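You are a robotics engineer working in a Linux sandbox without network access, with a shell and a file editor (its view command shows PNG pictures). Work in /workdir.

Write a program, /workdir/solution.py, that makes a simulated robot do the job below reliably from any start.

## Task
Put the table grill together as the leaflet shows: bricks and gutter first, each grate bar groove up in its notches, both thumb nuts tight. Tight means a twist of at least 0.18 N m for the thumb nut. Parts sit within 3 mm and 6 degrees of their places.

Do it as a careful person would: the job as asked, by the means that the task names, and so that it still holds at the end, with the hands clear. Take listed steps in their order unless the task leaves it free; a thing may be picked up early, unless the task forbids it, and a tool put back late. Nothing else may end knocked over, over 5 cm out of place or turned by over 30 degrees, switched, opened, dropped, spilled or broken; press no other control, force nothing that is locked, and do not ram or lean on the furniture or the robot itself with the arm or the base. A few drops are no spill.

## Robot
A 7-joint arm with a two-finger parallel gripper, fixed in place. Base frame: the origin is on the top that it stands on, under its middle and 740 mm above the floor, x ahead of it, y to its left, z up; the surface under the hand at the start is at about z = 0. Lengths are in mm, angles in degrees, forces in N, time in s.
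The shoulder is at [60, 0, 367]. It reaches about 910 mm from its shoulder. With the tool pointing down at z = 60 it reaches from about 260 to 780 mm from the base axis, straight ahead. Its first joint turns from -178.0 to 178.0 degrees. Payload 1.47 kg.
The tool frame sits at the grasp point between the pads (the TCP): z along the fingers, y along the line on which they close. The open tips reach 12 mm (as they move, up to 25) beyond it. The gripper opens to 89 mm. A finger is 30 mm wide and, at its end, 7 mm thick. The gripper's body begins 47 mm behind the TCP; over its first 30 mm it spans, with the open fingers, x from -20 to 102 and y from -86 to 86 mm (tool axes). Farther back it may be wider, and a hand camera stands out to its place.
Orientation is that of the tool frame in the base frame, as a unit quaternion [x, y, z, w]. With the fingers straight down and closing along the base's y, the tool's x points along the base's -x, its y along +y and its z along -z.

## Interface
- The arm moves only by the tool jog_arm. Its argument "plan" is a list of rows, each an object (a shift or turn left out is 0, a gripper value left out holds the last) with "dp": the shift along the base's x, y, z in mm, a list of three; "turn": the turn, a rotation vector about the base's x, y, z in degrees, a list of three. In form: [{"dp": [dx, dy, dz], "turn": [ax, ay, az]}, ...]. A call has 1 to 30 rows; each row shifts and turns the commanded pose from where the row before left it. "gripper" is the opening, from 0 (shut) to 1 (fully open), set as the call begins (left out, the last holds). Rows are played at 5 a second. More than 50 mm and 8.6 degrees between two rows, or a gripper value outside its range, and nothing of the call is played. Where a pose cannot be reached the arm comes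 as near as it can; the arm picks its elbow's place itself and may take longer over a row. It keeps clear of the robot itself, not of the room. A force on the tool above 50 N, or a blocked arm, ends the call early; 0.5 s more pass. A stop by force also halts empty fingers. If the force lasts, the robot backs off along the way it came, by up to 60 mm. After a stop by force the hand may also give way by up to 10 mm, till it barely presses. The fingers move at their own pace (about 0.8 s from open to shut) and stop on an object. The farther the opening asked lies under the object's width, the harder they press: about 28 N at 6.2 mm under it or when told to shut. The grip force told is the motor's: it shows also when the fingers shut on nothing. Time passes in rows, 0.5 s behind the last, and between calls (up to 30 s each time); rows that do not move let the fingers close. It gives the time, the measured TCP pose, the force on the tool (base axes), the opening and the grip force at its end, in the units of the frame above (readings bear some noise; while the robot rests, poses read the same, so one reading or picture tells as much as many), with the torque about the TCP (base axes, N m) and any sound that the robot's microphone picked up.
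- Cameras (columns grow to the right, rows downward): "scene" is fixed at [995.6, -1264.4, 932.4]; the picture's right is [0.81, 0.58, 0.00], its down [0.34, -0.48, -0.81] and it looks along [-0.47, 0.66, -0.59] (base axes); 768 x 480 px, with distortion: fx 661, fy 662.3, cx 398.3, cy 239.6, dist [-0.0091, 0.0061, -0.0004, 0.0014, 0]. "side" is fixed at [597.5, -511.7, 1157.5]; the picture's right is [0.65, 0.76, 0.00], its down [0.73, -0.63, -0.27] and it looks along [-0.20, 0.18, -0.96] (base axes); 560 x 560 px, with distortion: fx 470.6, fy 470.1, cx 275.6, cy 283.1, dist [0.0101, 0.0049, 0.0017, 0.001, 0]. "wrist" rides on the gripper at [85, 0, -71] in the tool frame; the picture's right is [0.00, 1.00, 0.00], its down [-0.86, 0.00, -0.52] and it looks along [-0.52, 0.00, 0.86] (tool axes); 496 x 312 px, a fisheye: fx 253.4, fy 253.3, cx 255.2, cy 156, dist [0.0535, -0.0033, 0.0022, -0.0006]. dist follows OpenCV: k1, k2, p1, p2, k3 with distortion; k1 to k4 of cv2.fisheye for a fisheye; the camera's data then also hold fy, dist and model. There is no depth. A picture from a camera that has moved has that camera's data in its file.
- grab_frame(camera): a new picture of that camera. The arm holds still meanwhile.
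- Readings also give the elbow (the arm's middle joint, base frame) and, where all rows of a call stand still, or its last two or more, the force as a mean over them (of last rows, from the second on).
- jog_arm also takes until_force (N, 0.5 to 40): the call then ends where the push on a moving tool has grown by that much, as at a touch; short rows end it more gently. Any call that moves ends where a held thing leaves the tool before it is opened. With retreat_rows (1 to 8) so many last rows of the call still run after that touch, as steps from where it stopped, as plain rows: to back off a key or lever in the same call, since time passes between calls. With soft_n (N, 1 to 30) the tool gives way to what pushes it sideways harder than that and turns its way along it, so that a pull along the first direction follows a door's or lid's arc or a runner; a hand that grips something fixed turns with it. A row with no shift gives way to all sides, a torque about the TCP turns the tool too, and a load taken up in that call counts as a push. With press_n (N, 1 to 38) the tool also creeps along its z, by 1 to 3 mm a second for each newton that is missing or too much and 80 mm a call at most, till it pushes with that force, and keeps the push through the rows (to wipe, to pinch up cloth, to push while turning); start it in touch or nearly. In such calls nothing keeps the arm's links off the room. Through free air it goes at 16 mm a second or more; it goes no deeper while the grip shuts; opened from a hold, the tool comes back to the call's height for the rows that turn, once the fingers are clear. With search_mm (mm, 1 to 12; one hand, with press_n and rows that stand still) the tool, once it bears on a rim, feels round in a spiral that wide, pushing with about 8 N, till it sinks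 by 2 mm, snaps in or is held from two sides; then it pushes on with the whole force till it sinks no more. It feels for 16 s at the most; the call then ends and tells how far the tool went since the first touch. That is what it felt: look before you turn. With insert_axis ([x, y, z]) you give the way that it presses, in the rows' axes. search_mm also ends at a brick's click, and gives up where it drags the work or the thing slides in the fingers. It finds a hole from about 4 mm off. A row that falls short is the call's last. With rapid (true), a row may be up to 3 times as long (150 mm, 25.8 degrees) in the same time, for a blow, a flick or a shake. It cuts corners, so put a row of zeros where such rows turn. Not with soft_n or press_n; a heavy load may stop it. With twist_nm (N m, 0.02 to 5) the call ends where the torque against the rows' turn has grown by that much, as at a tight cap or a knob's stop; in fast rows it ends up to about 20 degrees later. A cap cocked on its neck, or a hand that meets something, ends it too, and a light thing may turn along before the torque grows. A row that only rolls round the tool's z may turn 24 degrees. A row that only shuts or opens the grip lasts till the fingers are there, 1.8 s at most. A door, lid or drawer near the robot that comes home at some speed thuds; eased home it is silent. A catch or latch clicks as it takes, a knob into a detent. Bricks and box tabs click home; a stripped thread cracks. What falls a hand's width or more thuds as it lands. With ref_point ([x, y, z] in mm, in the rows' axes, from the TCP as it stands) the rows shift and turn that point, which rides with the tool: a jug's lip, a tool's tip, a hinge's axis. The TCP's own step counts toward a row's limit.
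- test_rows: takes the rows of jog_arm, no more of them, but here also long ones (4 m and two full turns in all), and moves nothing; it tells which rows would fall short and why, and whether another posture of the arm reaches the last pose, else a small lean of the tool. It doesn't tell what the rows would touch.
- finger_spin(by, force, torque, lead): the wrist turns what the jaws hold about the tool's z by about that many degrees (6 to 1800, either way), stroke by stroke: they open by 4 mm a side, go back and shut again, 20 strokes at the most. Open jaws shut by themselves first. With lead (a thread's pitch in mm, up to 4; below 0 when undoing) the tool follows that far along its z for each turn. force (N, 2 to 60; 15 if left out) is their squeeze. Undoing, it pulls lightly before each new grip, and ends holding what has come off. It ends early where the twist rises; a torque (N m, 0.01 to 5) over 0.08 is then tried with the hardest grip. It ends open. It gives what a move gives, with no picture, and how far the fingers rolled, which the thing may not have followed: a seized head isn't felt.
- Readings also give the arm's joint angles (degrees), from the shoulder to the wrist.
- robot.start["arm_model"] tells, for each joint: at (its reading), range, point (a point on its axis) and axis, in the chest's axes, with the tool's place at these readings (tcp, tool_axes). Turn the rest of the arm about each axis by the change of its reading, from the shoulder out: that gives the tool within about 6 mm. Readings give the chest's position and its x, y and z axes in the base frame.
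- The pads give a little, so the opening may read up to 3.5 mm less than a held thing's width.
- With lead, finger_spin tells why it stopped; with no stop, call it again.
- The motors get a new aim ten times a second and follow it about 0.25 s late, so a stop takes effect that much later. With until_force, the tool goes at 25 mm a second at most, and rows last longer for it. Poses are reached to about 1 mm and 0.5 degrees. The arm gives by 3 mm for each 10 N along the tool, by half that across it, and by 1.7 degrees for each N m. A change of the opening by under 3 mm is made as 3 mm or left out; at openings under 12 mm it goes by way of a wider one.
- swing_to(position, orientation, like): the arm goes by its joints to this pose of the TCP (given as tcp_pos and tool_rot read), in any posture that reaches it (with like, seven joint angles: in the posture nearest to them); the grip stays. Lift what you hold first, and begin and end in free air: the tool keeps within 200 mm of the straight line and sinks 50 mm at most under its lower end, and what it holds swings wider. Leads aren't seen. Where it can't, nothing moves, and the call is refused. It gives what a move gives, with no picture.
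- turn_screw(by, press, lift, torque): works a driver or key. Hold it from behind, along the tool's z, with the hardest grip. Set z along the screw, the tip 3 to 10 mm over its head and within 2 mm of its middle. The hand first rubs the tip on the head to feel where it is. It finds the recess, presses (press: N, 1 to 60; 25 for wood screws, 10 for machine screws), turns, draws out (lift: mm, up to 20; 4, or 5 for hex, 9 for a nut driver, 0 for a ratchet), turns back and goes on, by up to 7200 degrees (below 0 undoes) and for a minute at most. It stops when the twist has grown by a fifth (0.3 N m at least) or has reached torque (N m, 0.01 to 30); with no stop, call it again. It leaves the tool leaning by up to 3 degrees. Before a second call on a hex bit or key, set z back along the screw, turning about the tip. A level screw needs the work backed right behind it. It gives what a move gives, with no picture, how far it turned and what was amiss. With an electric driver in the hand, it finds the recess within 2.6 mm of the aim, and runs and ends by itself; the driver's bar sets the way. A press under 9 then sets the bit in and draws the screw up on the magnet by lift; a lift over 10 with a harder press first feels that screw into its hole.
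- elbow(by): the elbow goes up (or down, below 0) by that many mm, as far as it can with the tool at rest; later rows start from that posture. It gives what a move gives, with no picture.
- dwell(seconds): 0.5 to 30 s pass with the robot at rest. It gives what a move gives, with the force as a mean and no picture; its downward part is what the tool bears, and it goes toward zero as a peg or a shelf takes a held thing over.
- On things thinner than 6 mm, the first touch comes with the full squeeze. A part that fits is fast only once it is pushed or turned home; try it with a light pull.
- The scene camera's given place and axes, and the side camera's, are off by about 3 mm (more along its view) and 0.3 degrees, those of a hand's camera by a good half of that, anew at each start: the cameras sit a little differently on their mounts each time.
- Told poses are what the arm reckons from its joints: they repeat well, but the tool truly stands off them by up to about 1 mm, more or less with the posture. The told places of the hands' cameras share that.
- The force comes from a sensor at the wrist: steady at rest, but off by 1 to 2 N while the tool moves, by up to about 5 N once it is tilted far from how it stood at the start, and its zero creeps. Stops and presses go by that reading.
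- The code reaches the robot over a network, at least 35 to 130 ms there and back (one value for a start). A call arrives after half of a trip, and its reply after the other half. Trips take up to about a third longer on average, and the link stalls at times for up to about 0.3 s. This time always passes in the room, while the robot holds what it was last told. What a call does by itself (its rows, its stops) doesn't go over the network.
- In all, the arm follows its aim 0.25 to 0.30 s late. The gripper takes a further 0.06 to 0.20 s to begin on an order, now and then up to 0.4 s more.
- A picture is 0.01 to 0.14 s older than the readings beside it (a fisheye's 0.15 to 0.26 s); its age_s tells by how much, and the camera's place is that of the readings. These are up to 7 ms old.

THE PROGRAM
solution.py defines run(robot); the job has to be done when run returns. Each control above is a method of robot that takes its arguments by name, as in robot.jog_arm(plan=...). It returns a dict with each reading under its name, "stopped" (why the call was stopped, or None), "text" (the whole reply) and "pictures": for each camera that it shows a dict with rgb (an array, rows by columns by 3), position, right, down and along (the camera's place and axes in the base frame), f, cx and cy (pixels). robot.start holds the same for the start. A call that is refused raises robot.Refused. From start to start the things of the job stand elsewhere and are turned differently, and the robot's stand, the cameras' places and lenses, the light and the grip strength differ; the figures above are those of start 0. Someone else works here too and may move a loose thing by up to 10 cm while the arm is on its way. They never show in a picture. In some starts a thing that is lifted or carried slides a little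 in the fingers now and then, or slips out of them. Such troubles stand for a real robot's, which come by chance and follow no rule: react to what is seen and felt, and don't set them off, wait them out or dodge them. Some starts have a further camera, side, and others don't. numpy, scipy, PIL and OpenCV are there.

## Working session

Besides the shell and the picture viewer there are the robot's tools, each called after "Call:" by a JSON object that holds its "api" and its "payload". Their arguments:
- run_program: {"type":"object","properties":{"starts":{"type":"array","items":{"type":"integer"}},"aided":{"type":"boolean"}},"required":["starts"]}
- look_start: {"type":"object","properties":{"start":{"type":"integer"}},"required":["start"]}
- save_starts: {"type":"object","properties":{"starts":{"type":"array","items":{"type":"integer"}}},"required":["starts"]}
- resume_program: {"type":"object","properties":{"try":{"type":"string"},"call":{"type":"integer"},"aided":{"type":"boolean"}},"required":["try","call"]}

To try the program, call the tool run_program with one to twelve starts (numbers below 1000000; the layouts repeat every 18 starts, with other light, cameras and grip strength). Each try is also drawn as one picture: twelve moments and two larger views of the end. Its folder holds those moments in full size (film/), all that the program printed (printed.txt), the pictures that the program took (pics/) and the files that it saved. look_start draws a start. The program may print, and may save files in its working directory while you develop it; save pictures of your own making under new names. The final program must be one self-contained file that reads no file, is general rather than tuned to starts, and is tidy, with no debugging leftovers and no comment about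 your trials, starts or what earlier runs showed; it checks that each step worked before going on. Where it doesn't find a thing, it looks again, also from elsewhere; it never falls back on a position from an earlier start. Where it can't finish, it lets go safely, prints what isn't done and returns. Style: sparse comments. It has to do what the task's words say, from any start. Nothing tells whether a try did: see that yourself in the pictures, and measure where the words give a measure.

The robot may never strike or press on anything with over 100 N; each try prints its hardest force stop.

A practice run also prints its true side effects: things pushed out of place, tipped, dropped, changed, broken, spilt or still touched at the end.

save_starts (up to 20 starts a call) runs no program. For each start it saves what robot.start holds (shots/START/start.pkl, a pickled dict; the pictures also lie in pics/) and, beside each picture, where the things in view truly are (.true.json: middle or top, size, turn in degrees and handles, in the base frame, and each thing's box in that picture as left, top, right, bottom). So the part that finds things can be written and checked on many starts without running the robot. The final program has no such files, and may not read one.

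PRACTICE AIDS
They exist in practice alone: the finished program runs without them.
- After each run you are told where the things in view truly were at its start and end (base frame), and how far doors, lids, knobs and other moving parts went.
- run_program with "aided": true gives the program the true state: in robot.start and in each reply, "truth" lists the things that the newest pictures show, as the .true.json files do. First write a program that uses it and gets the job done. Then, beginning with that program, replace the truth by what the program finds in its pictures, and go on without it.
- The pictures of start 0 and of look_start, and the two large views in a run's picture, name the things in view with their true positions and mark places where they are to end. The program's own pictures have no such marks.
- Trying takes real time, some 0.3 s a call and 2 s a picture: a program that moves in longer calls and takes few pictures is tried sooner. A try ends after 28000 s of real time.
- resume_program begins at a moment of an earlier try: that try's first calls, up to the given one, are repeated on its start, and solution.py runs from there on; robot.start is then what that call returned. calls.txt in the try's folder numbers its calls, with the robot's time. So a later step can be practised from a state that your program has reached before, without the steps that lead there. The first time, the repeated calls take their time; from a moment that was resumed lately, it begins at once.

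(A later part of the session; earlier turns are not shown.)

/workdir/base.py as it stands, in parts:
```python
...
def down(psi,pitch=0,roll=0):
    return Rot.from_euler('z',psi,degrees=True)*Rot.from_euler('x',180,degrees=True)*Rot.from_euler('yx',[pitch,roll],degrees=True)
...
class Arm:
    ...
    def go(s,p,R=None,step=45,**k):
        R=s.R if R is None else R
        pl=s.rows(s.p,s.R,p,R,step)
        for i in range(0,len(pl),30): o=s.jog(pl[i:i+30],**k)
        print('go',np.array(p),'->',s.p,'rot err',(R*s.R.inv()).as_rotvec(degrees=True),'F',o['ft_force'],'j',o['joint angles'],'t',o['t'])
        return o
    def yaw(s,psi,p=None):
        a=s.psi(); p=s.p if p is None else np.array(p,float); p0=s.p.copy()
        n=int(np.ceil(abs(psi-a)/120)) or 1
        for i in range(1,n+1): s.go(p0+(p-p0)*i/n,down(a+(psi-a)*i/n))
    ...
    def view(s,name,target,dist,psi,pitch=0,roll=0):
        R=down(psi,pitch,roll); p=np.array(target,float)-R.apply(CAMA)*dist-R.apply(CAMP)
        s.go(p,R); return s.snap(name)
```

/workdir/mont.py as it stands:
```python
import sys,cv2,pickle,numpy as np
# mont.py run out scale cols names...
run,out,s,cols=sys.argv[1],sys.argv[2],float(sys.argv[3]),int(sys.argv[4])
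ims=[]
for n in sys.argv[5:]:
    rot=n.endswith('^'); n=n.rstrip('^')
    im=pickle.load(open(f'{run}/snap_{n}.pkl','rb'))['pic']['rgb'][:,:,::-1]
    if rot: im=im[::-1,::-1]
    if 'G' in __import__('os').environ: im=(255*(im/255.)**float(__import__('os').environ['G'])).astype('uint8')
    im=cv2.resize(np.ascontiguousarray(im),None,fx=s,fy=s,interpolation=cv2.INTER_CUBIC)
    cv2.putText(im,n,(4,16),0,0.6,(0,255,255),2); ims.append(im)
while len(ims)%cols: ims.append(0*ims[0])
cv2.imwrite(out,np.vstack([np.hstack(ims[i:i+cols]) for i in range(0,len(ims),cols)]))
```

View /workdir/v/a.png

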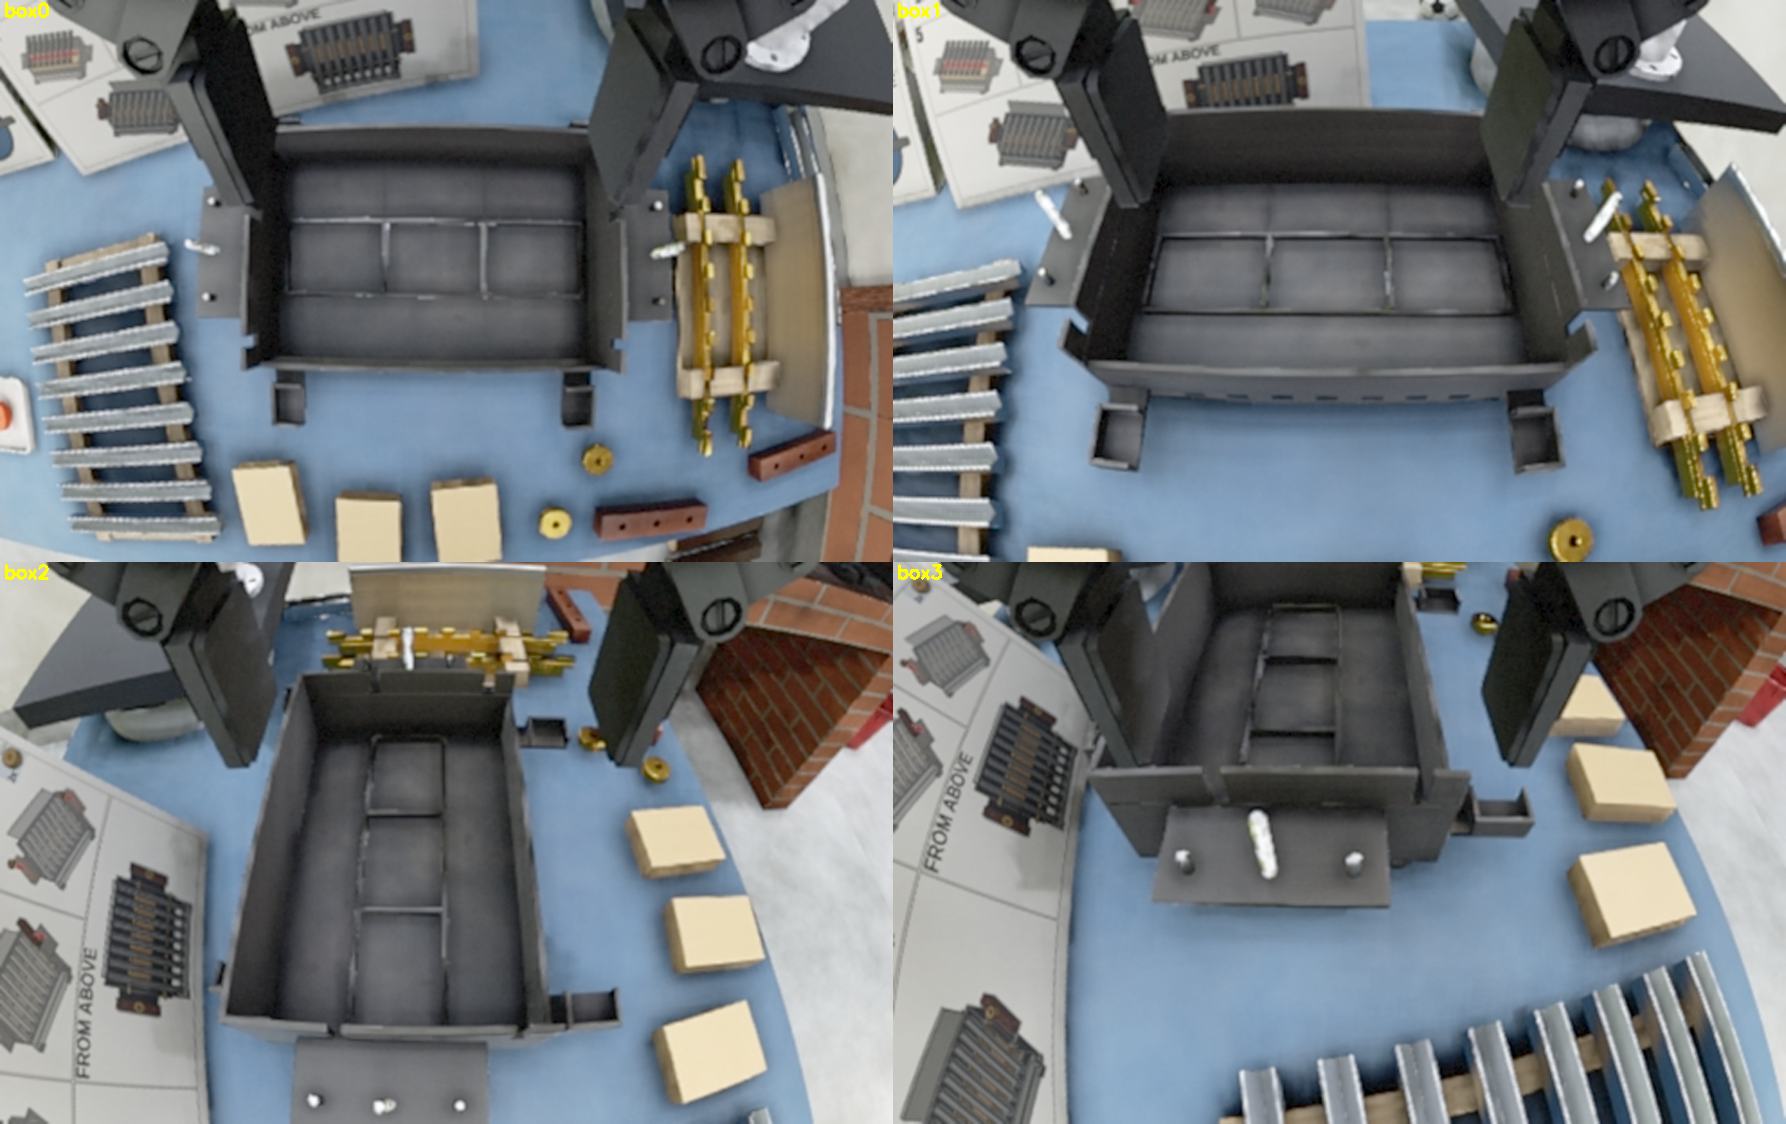

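View /workdir/v/b.png

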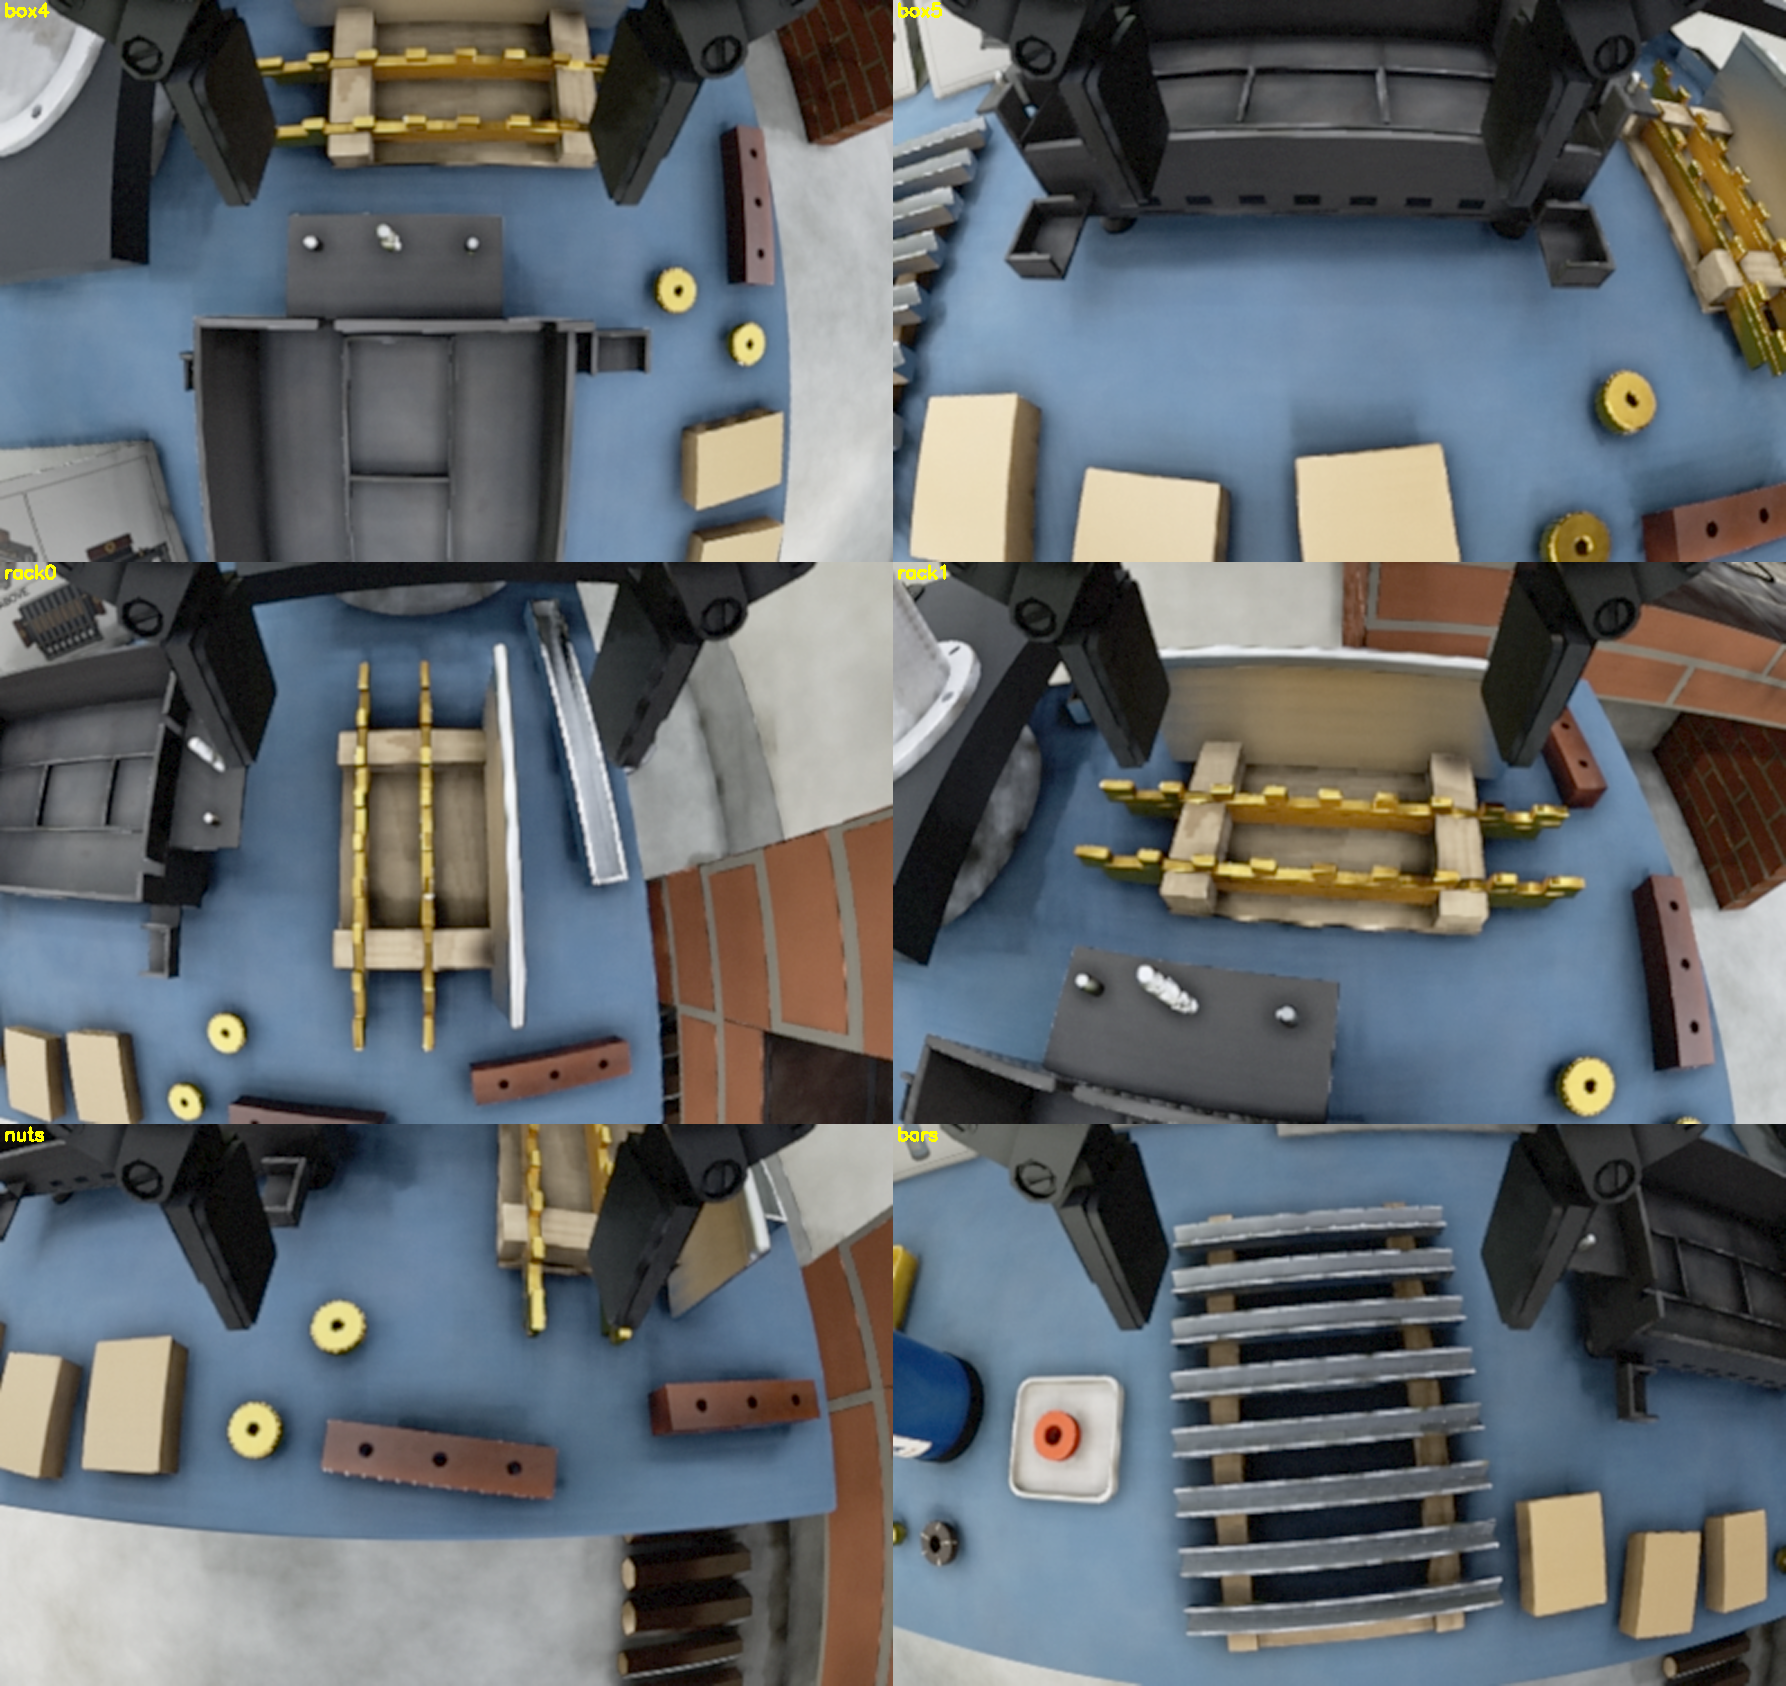

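```bash
cd /workdir; cat base.py > solution.py; cat >> solution.py <<'E'
def run(robot):
    a=Arm(robot)
    c=np.array([273,-298,0.]); B=Rot.from_euler('z',85,degrees=True)
    T=lambda u,v,z: c+B.apply([u,v,z])
    a.yaw(-5,[350,-350,330])
    a.view('f0',T(-110,-60,60),170,-5,10)
    a.view('f1',T(0,-60,60),180,-5,10)
    a.view('f2',T(110,-60,60),170,-5,10)
    a.view('f3',T(110,30,90),170,-5,28)
    a.view('f4',T(0,30,90),170,-5,28)
    a.view('f5',T(-110,30,90),170,-5,28)
    a.view('f6',T(-110,90,90),150,-5,28)
    a.view('f7',T(110,90,90),150,-5,28)
    a.go([330,-350,300],down(-5))
    a.view('f8',T(0,-80,50),260,-5,-30)
    a.go([330,-350,300],down(-5))
    a.yaw(-95,[270,-450,300])
    a.view('e0',T(-150,20,85),190,-95,-25)
    a.view('e1',T(-150,20,90),160,-95,28)
    a.view('e2',T(-130,70,90),160,-95,0)
    a.view('e3',T(-130,-50,70),180,-95,0)
    a.view('e4',T(0,10,70),200,-95,28)
    a.view('e5',T(130,20,100),170,-95,0)
    a.go([300,-330,300],down(-95))
    a.yaw(-185,[300,-330,300])
    a.view('b0',T(-90,95,80),160,-185,0)
    a.view('b1',T(-90,95,70),190,-185,-12)
    a.view('b2',T(-30,70,70),230,-185,-5)
    a.view('b3',T(-110,-30,70),200,-185,0)
    a.go([300,-330,300],down(-185))
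    a.yaw(-90,[380,-500,300])
    a.view('bar0',[370,-710,20],190,-85,-30)
    a.view('bar1',[370,-690,20],170,-85,0)
    a.view('bar2',[370,-620,20],170,-85,28)
    a.go([400,-550,250],down(-85))
    a.yaw(5,[400,-550,250])
    a.view('bar3',[483,-606,20],170,5,-30)
    a.view('bar4',[483,-670,20],150,5,-10)
    a.view('bar5',[450,-610,20],170,5,28)
    a.go([400,-400,250],down(5))
    a.view('brick',[480,-374,20],200,0,28)
    a.view('nut0',[470,-170,10],150,0,28)
    a.view('nut1',[490,-150,10],170,0,-25)
    a.view('han0',[510,-96,20],150,0,28)
    a.go([430,-50,260],down(0))
    a.view('r0',[430,-10,30],220,-4,-25)
    a.view('r1',[330,50,30],270,-4,10)
    a.view('r2',[330,100,20],230,-4,0)
    a.go([380,0,280],down(0))
    a.yaw(90,[380,0,280])
    a.view('r3',[300,50,40],270,86,-10)
    a.view('r4',[320,-30,30],270,86,20)
    a.go([380,0,280],down(90))
    a.yaw(-94,[380,0,280])
    a.view('r5',[315,-58,20],230,-94,-15)
    a.view('r6',[400,-58,20],190,-94,-20)
    a.go([380,0,300],down(-94))
E
```

```text
(no output)
```

Call:
{"api": "run_program", "payload": {"starts": [0]}}

```text
start 0: the program ran to its end; ended at 106 s after 91 calls; force stops 1, the hardest at 140 N; side effects: none; picture: runs/003_start0/film.png
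truly, at the start (base frame, mm): grill firebox middle [273.0, -298.0, 58.0], turned 85.0 degrees; firebrick middle [457.0, -461.0, 11.0], turned -177.0 degrees; firebrick middle [488.0, -374.0, 11.0], turned 174.0 degrees; firebrick middle [483.0, -288.0, 11.0], turned -179.0 degrees; fat gutter middle [235.0, 107.0, 11.0], turned -177.0 degrees; notched rail middle [314.0, -58.0, 20.0], turned 176.0 degrees; notched rail middle [317.0, -13.0, 20.0], turned 176.0 degrees; wind shield middle [320.0, 32.0, 50.0], turned 176.0 degrees; grate bar middle [483.0, -606.0, 18.0], turned -175.0 degrees; grate bar middle [447.0, -610.0, 18.0], turned -175.0 degrees; grate bar middle [412.0, -613.0, 18.0], turned -175.0 degrees; grate bar middle [376.0, -616.0, 18.0], turned -175.0 degrees; grate bar middle [340.0, -620.0, 18.0], turned -175.0 degrees; grate bar middle [304.0, -623.0, 18.0], turned -175.0 degrees; grate bar middle [268.0, -626.0, 18.0], turned -175.0 degrees; grate bar middle [232.0, -630.0, 18.0], turned -175.0 degrees
truly, at the end (base frame, mm): grill firebox middle [273.0, -298.0, 58.0], turned 85.0 degrees; firebrick middle [457.0, -461.0, 11.0], turned -177.0 degrees; firebrick middle [488.0, -374.0, 11.0], turned 174.0 degrees; firebrick middle [483.0, -288.0, 11.0], turned -179.0 degrees; fat gutter middle [235.0, 107.0, 11.0], turned -177.0 degrees; notched rail middle [314.0, -58.0, 20.0], turned 176.0 degrees; notched rail middle [317.0, -13.0, 20.0], turned 176.0 degrees; wind shield middle [320.0, 32.0, 50.0], turned 176.0 degrees; grate bar middle [483.0, -606.0, 18.0], turned -175.0 degrees; grate bar middle [447.0, -610.0, 18.0], turned -175.0 degrees; grate bar middle [412.0, -613.0, 18.0], turned -175.0 degrees; grate bar middle [376.0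, -616.0, 18.0], turned -175.0 degrees; grate bar middle [340.0, -620.0, 18.0], turned -175.0 degrees; grate bar middle [304.0, -623.0, 18.0], turned -175.0 degrees; grate bar middle [268.0, -626.0, 18.0], turned -175.0 degrees; grate bar middle [232.0, -630.0, 18.0], turned -175.0 degrees
 ] F [-0.3, 0.1, 0.1] j [122.8, -62.3, -124.3, 93.3, -51.5, 82.2, 15.5] t 77.4
go [476.74 -96.    67.17] -> [477.  -96.   67.5] rot err [0.06 0.24 0.25] F [-0.4, 0.0, -0.4] j [91.7, -51.0, -123.3, 140.0, -127.7, 24.1, 75.3] t 79.4
go [430 -50 260] -> [429.7 -49.5 259.9] rot err [-0.11  0.23 -0.11] F [-0.2, 0.0, -0.3] j [66.2, -39.1, -68.0, 140.3, -40.9, 63.2, 24.6] t 81.1
go [505.66 -15.29 123.86] -> [507.  -15.6 123.5] rot err [-0.27 -0.53  0.16] F [-0.2, 0.3, -0.1] j [130.1, -51.2, -122.9, 104.1, -37.7, 77.6, 28.6] t 82.5
go [356.33  48.16 197.  ] -> [355.5  48.6 197.2] rot err [ 0.36  0.32 -0.06] F [0.1, 0.1, 0.0] j [56.5, -40.3, -54.1, 165.8, -54.4, 43.2, 53.0] t 84.3
go [364.17  97.61 145.67] -> [363.8  97.4 145.5] rot err [ 0.23 -0.12 -0.1 ] F [-0.5, 0.2, 0.2] j [86.9, -18.2, -75.2, 157.7, -34.9, 32.2, 46.9] t 85.6
go [380   0 280] -> [380.1  -0.5 280.8] rot err [-0.46  0.23  0.11] F [-0.4, -0.1, -0.2] j [60.3, -46.7, -53.9, 147.7, -38.6, 69.0, 32.8] t 87.2
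go [380.   0. 280.] -> [380.6  -0.7 279.3] rot err [ 0.    0.16 -0.16] F [-0.5, 0.1, -0.1] j [74.6, -63.7, -60.9, 145.7, -52.3, 83.0, -45.4] t 90.2
STOP stopped in row 4: the force on the tool passed its limit at 140 N (the readings are from after the stop); the commanded pose is now the measured one
go [305.71 131.72 187.9 ] -> [332.9  83.5 220.5] rot err [-3.34  0.23 -0.84] F [-0.5, 0.1, -0.2] j [85.5, -52.6, -62.3, 155.4, -53.1, 72.6, -24.1] t 91.5
go [319.79 -33.   199.04] -> [319.7 -32.9 198.7] rot err [ 0.04  0.1  -0.36] F [-0.4, -0.2, -0.3] j [48.9, -80.9, -77.7, 159.9, -58.2, 75.0, -60.1] t 93.0
go [380   0 280] -> [380.5   0.7 280.7] rot err [-0.08 -0.08 -0.  ] F [-0.3, 0.4, -0.1] j [73.9, -62.0, -60.5, 145.5, -50.8, 81.9, -46.0] t 94.2
go [380.25   0.35 280.35] -> [380.2  -0.5 280.4] rot err [ 0.11 -0.46  0.41] F [-0.1, 0.0, 0.2] j [59.1, -44.3, -52.8, 147.3, -36.7, 68.4, 33.8] t 97.2
go [380.   0. 280.] -> [380.   -0.1 280.6] rot err [ 0.08 -0.08 -0.11] F [-0.3, -0.2, 0.0] j [39.9, -33.2, -37.2, 149.2, -22.5, 60.4, 112.9] t 100.2
go [ 310.42 -123.45  132.52] -> [ 311.  -122.6  132.6] rot err [ 0.04  0.17 -0.3 ] F [-0.5, -0.1, 0.0] j [40.8, -28.5, -84.6, 160.4, -28.8, 35.7, 78.5] t 102.6
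go [ 396.93 -101.88  101.33] -> [ 396.1 -102.8  101.2] rot err [0.2  0.01 0.12] F [-0.3, -0.1, 0.0] j [82.1, -33.5, -115.2, 146.7, -25.8, 31.1, 83.4] t 104.6
go [380   0 300] -> [379.3   0.6 299.9] rot err [-0.16  0.17 -0.19] F [-0.6, -0.1, -0.3] j [43.1, -36.6, -38.6, 147.2, -24.1, 64.8, 114.9] t 106.2
```

View /workdir/runs/003_start0/film.png

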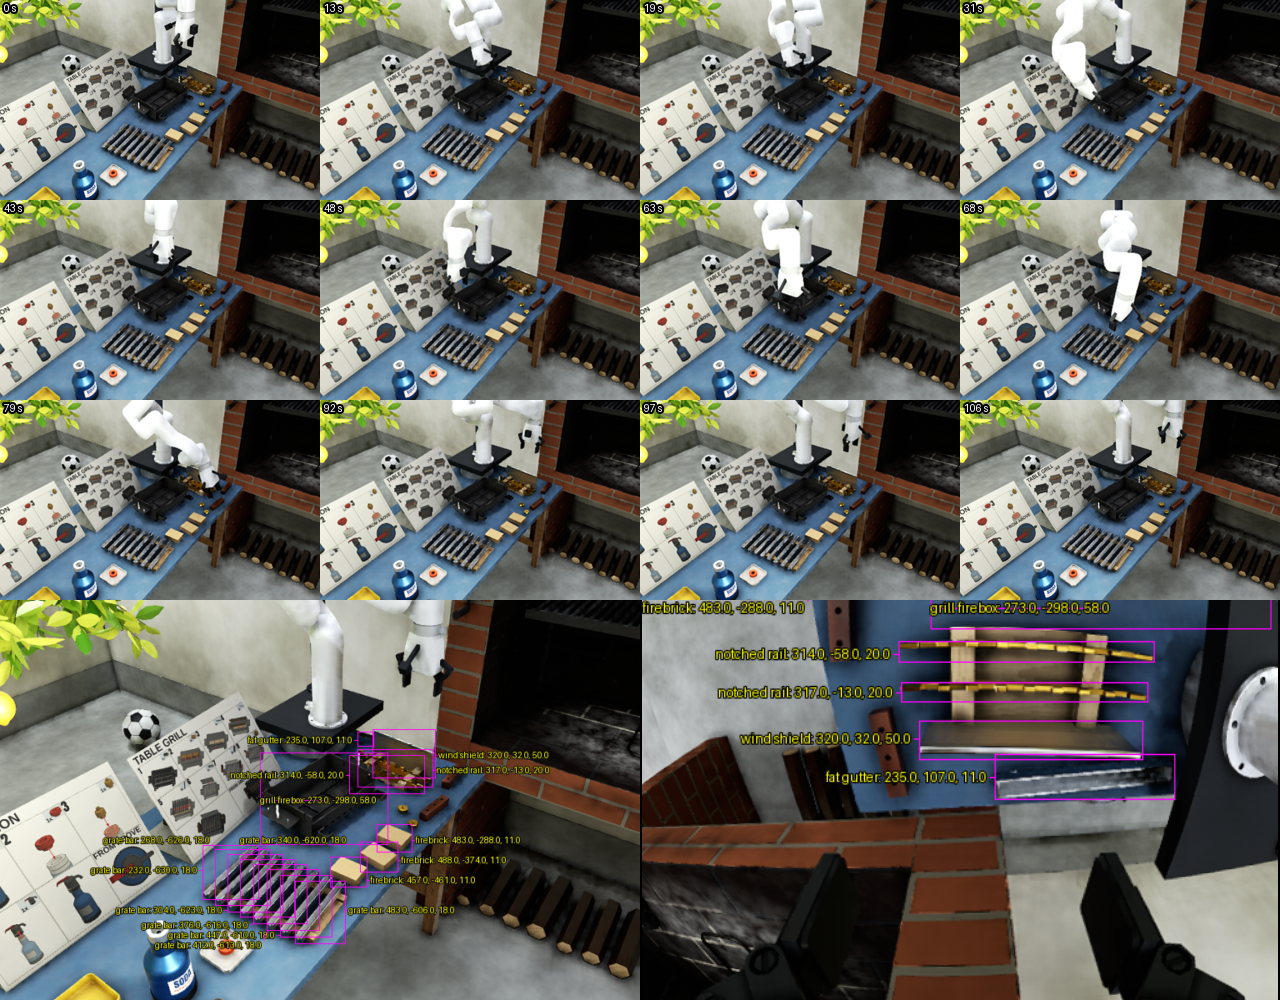

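```bash
cd /workdir; sed 's/rot err.*j \[/j [/' runs/003_start0/printed.txt | cut -c1-130; R=runs/003_start0; G=0.55 python3 mont.py $R v/a.png 1.8 2 f0^ f2^ f3^ f5^ f6^ f8^;  G=0.55 python3 mont.py $R v/b.png 1.8 2 e0^ e2^ e3^ e5^ b0^ b1^;  G=0.7 python3 mont.py $R v/c.png 1.8 2 bar0^ bar1^ bar3^ bar4^ nut1^ han0^; G=0.7 python3 mont.py $R v/d.png 1.8 2 r0^ r1^ r2^ r3^ r5^ r6^
```

```text
go [ 364.  -308.6  352.8] -> [ 363.4 -308.6  352.1] j [-36.1, -7.8, -8.9, 121.1, -1.4, 66.8, 48.0] t 2.8
go [ 350. -350.  330.] -> [ 350.4 -350.8  330.9] j [-33.9, -2.7, -16.3, 119.3, -0.7, 63.5, -45.0] t 5.6
go [ 313.41 -411.96  133.78] -> [ 313.8 -412.3  133.7] j [-44.5, 19.8, -15.1, 129.6, 28.0, 28.1, -77.5] t 7.2
go [ 326.6  -302.69  143.1 ] -> [ 326.3 -302.4  143.2] j [-35.5, 5.7, -13.4, 148.2, 24.5, 20.6, -66.4] t 8.6
go [ 332.58 -192.79  133.78] -> [ 332.8 -192.5  133.4] j [-27.4, -3.4, -6.7, 163.3, 22.2, 12.1, -50.5] t 9.8
go [ 220.69 -183.    157.14] -> [ 221.4 -183.1  157.7] j [-24.8, -60.1, -88.9, 181.3, -74.8, 33.9, -28.5] t 13.0
go [ 211.1  -292.58  157.14] -> [ 210.2 -293.2  156.1] j [-2.0, -60.2, -95.8, 160.2, -67.6, 35.1, -31.8] t 14.4
go [ 201.51 -402.17  157.14] -> [ 202.  -401.7  157.3] j [13.3, -64.4, -100.4, 139.8, -61.0, 40.7, -38.4] t 15.6
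go [ 140.62 -396.84  137.17] -> [ 140.1 -396.2  136.9] j [3.8, -66.1, -103.0, 141.4, -61.3, 41.6, -47.7] t 16.6
go [ 159.79 -177.68  137.17] -> [ 158.5 -198.1  137.9] j [-39.8, -51.4, -89.7, 181.1, -60.6, 30.8, -56.6] t 18.8
go [ 330 -350  300] -> [ 330.  -350.5  301.1] j [29.9, -17.6, -77.4, 124.3, -19.4, 61.4, -32.1] t 20.9
go [ 471.04 -315.33  156.15] -> [ 469.8 -316.5  156.2] j [116.2, -53.3, -132.9, 82.1, -43.7, 92.4, -3.7] t 23.4
go [ 330 -350  300] -> [ 330.3 -348.9  298.6] j [27.8, -15.8, -75.7, 125.1, -17.9, 60.2, -33.3] t 25.1
go [ 270. -450.  300.] -> [ 270.4 -449.5  301. ] j [53.6, -14.2, -114.2, 113.6, -14.6, 61.0, 41.2] t 28.9
go [ 235.57 -496.4   162.19] -> [ 235.8 -496.7  162.3] j [72.1, -51.8, -132.3, 84.6, -24.1, 81.0, 38.0] t 31.1
go [ 242.85 -413.11  147.15] -> [ 242.2 -413.3  146.3] j [77.6, -13.3, -145.9, 141.7, -87.8, 18.6, 107.5] t 33.2
go [ 192.11 -419.37  155.82] -> [ 192.9 -420.3  157.4] j [56.9, -18.0, -129.9, 133.5, -23.1, 37.3, 39.5] t 34.6
go [ 310.75 -440.16  152.92] -> [ 309.8 -439.6  151.4] j [76.6, -30.1, -135.1, 118.8, -30.9, 43.1, 56.1] t 36.7
go [ 265.69 -266.8   167.09] -> [ 266.4 -268.   166.8] j [82.6, 19.0, -129.0, 167.2, -43.3, 8.9, 91.3] t 38.9
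go [ 264.13 -169.88  174.37] -> [ 264.  -169.1  174.7] j [127.0, 25.3, -163.8, 168.9, 11.4, 35.7, 47.4] t 40.4
go [ 300 -330  300] -> [ 300.3 -328.9  300.1] j [93.9, 11.6, -149.2, 132.1, 6.9, 58.2, 35.5] t 42.8
go [ 300. -330.  300.] -> [ 299.7 -330.4  300.3] j [85.8, 12.7, -141.6, 132.1, 9.1, 58.3, 123.7] t 45.8
go [ 172.55 -379.56  145.82] -> [ 172.8 -379.6  146. ] j [77.5, -7.0, -151.6, 144.2, -7.0, 29.7, 116.7] t 48.2
go [ 138.4  -376.57  156.66] -> [ 138.7 -376.5  156.4] j [66.9, -2.3, -148.7, 148.3, 22.7, 28.8, 83.0] t 49.2
go [ 155.75 -317.86  192.21] -> [ 155.6 -317.1  191.7] j [69.9, 16.6, -143.3, 156.2, 24.2, 38.0, 91.3] t 50.2
go [ 274.67 -408.57  170.02] -> [ 274.9 -410.   170.1] j [76.8, -17.4, -138.7, 128.6, -18.2, 39.9, 136.0] t 51.7
go [ 300 -330  300] -> [ 299.7 -329.5  300.4] j [77.5, 15.0, -134.1, 132.3, 12.6, 58.5, 120.9] t 53.1
go [ 380. -500.  300.] -> [ 380.9 -500.6  300.4] j [86.4, -34.3, -131.1, 86.2, -26.9, 71.9, 48.7] t 56.1
go [ 375.01 -767.22   92.46] -> [ 378.1 -592.4  227.3] j [108.6, -71.0, -141.1, 24.8, -31.0, 98.1, 32.6] t 57.7
go [ 370.27 -693.13   94.37] -> [ 376.1 -603.1  211.7] j [110.0, -72.2, -147.9, 23.7, -26.0, 95.3, 30.6] t 58.8
go [ 367.2  -587.99   87.14] -> [ 367.6 -587.3   87.2] j [97.1, -50.2, -156.0, 95.9, -74.5, 25.6, 80.1] t 60.9
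go [ 400 -550  250] -> [ 399.6 -550.3  249.2] j [91.8, -48.7, -132.1, 73.0, -35.7, 73.1, 44.6] t 62.6
go [ 400. -550.  250.] -> [ 399.1 -550.7  250.6] j [86.1, -55.2, -118.7, 72.0, -47.4, 78.3, -40.5] t 65.6
go [ 522.76 -602.52   82.83] -> [ 451.5 -571.   180.1] j [121.8, -78.5, -135.3, 19.1, -53.4, 95.8, -50.1] t 67.4
go [ 485.82 -669.75   77.65] -> [ 451.7 -572.   179.4] j [121.4, -78.1, -135.5, 20.2, -53.2, 95.3, -49.8] t 68.3
go [ 417.99 -612.8    87.14] -> [ 419.5 -612.2   88.6] j [78.9, -84.0, -113.7, 66.0, -49.6, 52.9, -56.5] t 70.2
go [ 400 -400  250] -> [ 398.6 -399.6  248.2] j [66.5, -43.8, -101.9, 108.7, -46.9, 68.3, -23.2] t 72.2
go [ 449.55 -374.    117.09] -> [ 449.9 -374.4  117.7] j [65.7, -59.5, -118.0, 122.2, -68.2, 24.6, -10.0] t 73.6
go [ 436.74 -170.     57.17] -> [ 436.8 -170.4   57.5] j [73.9, -58.3, -123.3, 140.6, -123.7, 22.8, 52.4] t 75.4
go [ 524.28 -150.     76.07] -> [ 523.8 -150.    75.9] j [122.8, -62.3, -124.3, 93.3, -51.5, 82.2, 15.5] t 77.4
go [476.74 -96.    67.17] -> [477.  -96.   67.5] j [91.7, -51.0, -123.3, 140.0, -127.7, 24.1, 75.3] t 79.4
go [430 -50 260] -> [429.7 -49.5 259.9] j [66.2, -39.1, -68.0, 140.3, -40.9, 63.2, 24.6] t 81.1
go [505.66 -15.29 123.86] -> [507.  -15.6 123.5] j [130.1, -51.2, -122.9, 104.1, -37.7, 77.6, 28.6] t 82.5
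go [356.33  48.16 197.  ] -> [355.5  48.6 197.2] j [56.5, -40.3, -54.1, 165.8, -54.4, 43.2, 53.0] t 84.3
go [364.17  97.61 145.67] -> [363.8  97.4 145.5] j [86.9, -18.2, -75.2, 157.7, -34.9, 32.2, 46.9] t 85.6
go [380   0 280] -> [380.1  -0.5 280.8] j [60.3, -46.7, -53.9, 147.7, -38.6, 69.0, 32.8] t 87.2
go [380.   0. 280.] -> [380.6  -0.7 279.3] j [74.6, -63.7, -60.9, 145.7, -52.3, 83.0, -45.4] t 90.2
STOP stopped in row 4: the force on the tool passed its limit at 140 N (the readings are from after the stop); the commanded pose 
go [305.71 131.72 187.9 ] -> [332.9  83.5 220.5] j [85.5, -52.6, -62.3, 155.4, -53.1, 72.6, -24.1] t 91.5
go [319.79 -33.   199.04] -> [319.7 -32.9 198.7] j [48.9, -80.9, -77.7, 159.9, -58.2, 75.0, -60.1] t 93.0
go [380   0 280] -> [380.5   0.7 280.7] j [73.9, -62.0, -60.5, 145.5, -50.8, 81.9, -46.0] t 94.2
go [380.25   0.35 280.35] -> [380.2  -0.5 280.4] j [59.1, -44.3, -52.8, 147.3, -36.7, 68.4, 33.8] t 97.2
go [380.   0. 280.] -> [380.   -0.1 280.6] j [39.9, -33.2, -37.2, 149.2, -22.5, 60.4, 112.9] t 100.2
go [ 310.42 -123.45  132.52] -> [ 311.  -122.6  132.6] j [40.8, -28.5, -84.6, 160.4, -28.8, 35.7, 78.5] t 102.6
go [ 396.93 -101.88  101.33] -> [ 396.1 -102.8  101.2] j [82.1, -33.5, -115.2, 146.7, -25.8, 31.1, 83.4] t 104.6
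go [380   0 300] -> [379.3   0.6 299.9] j [43.1, -36.6, -38.6, 147.2, -24.1, 64.8, 114.9] t 106.2
```

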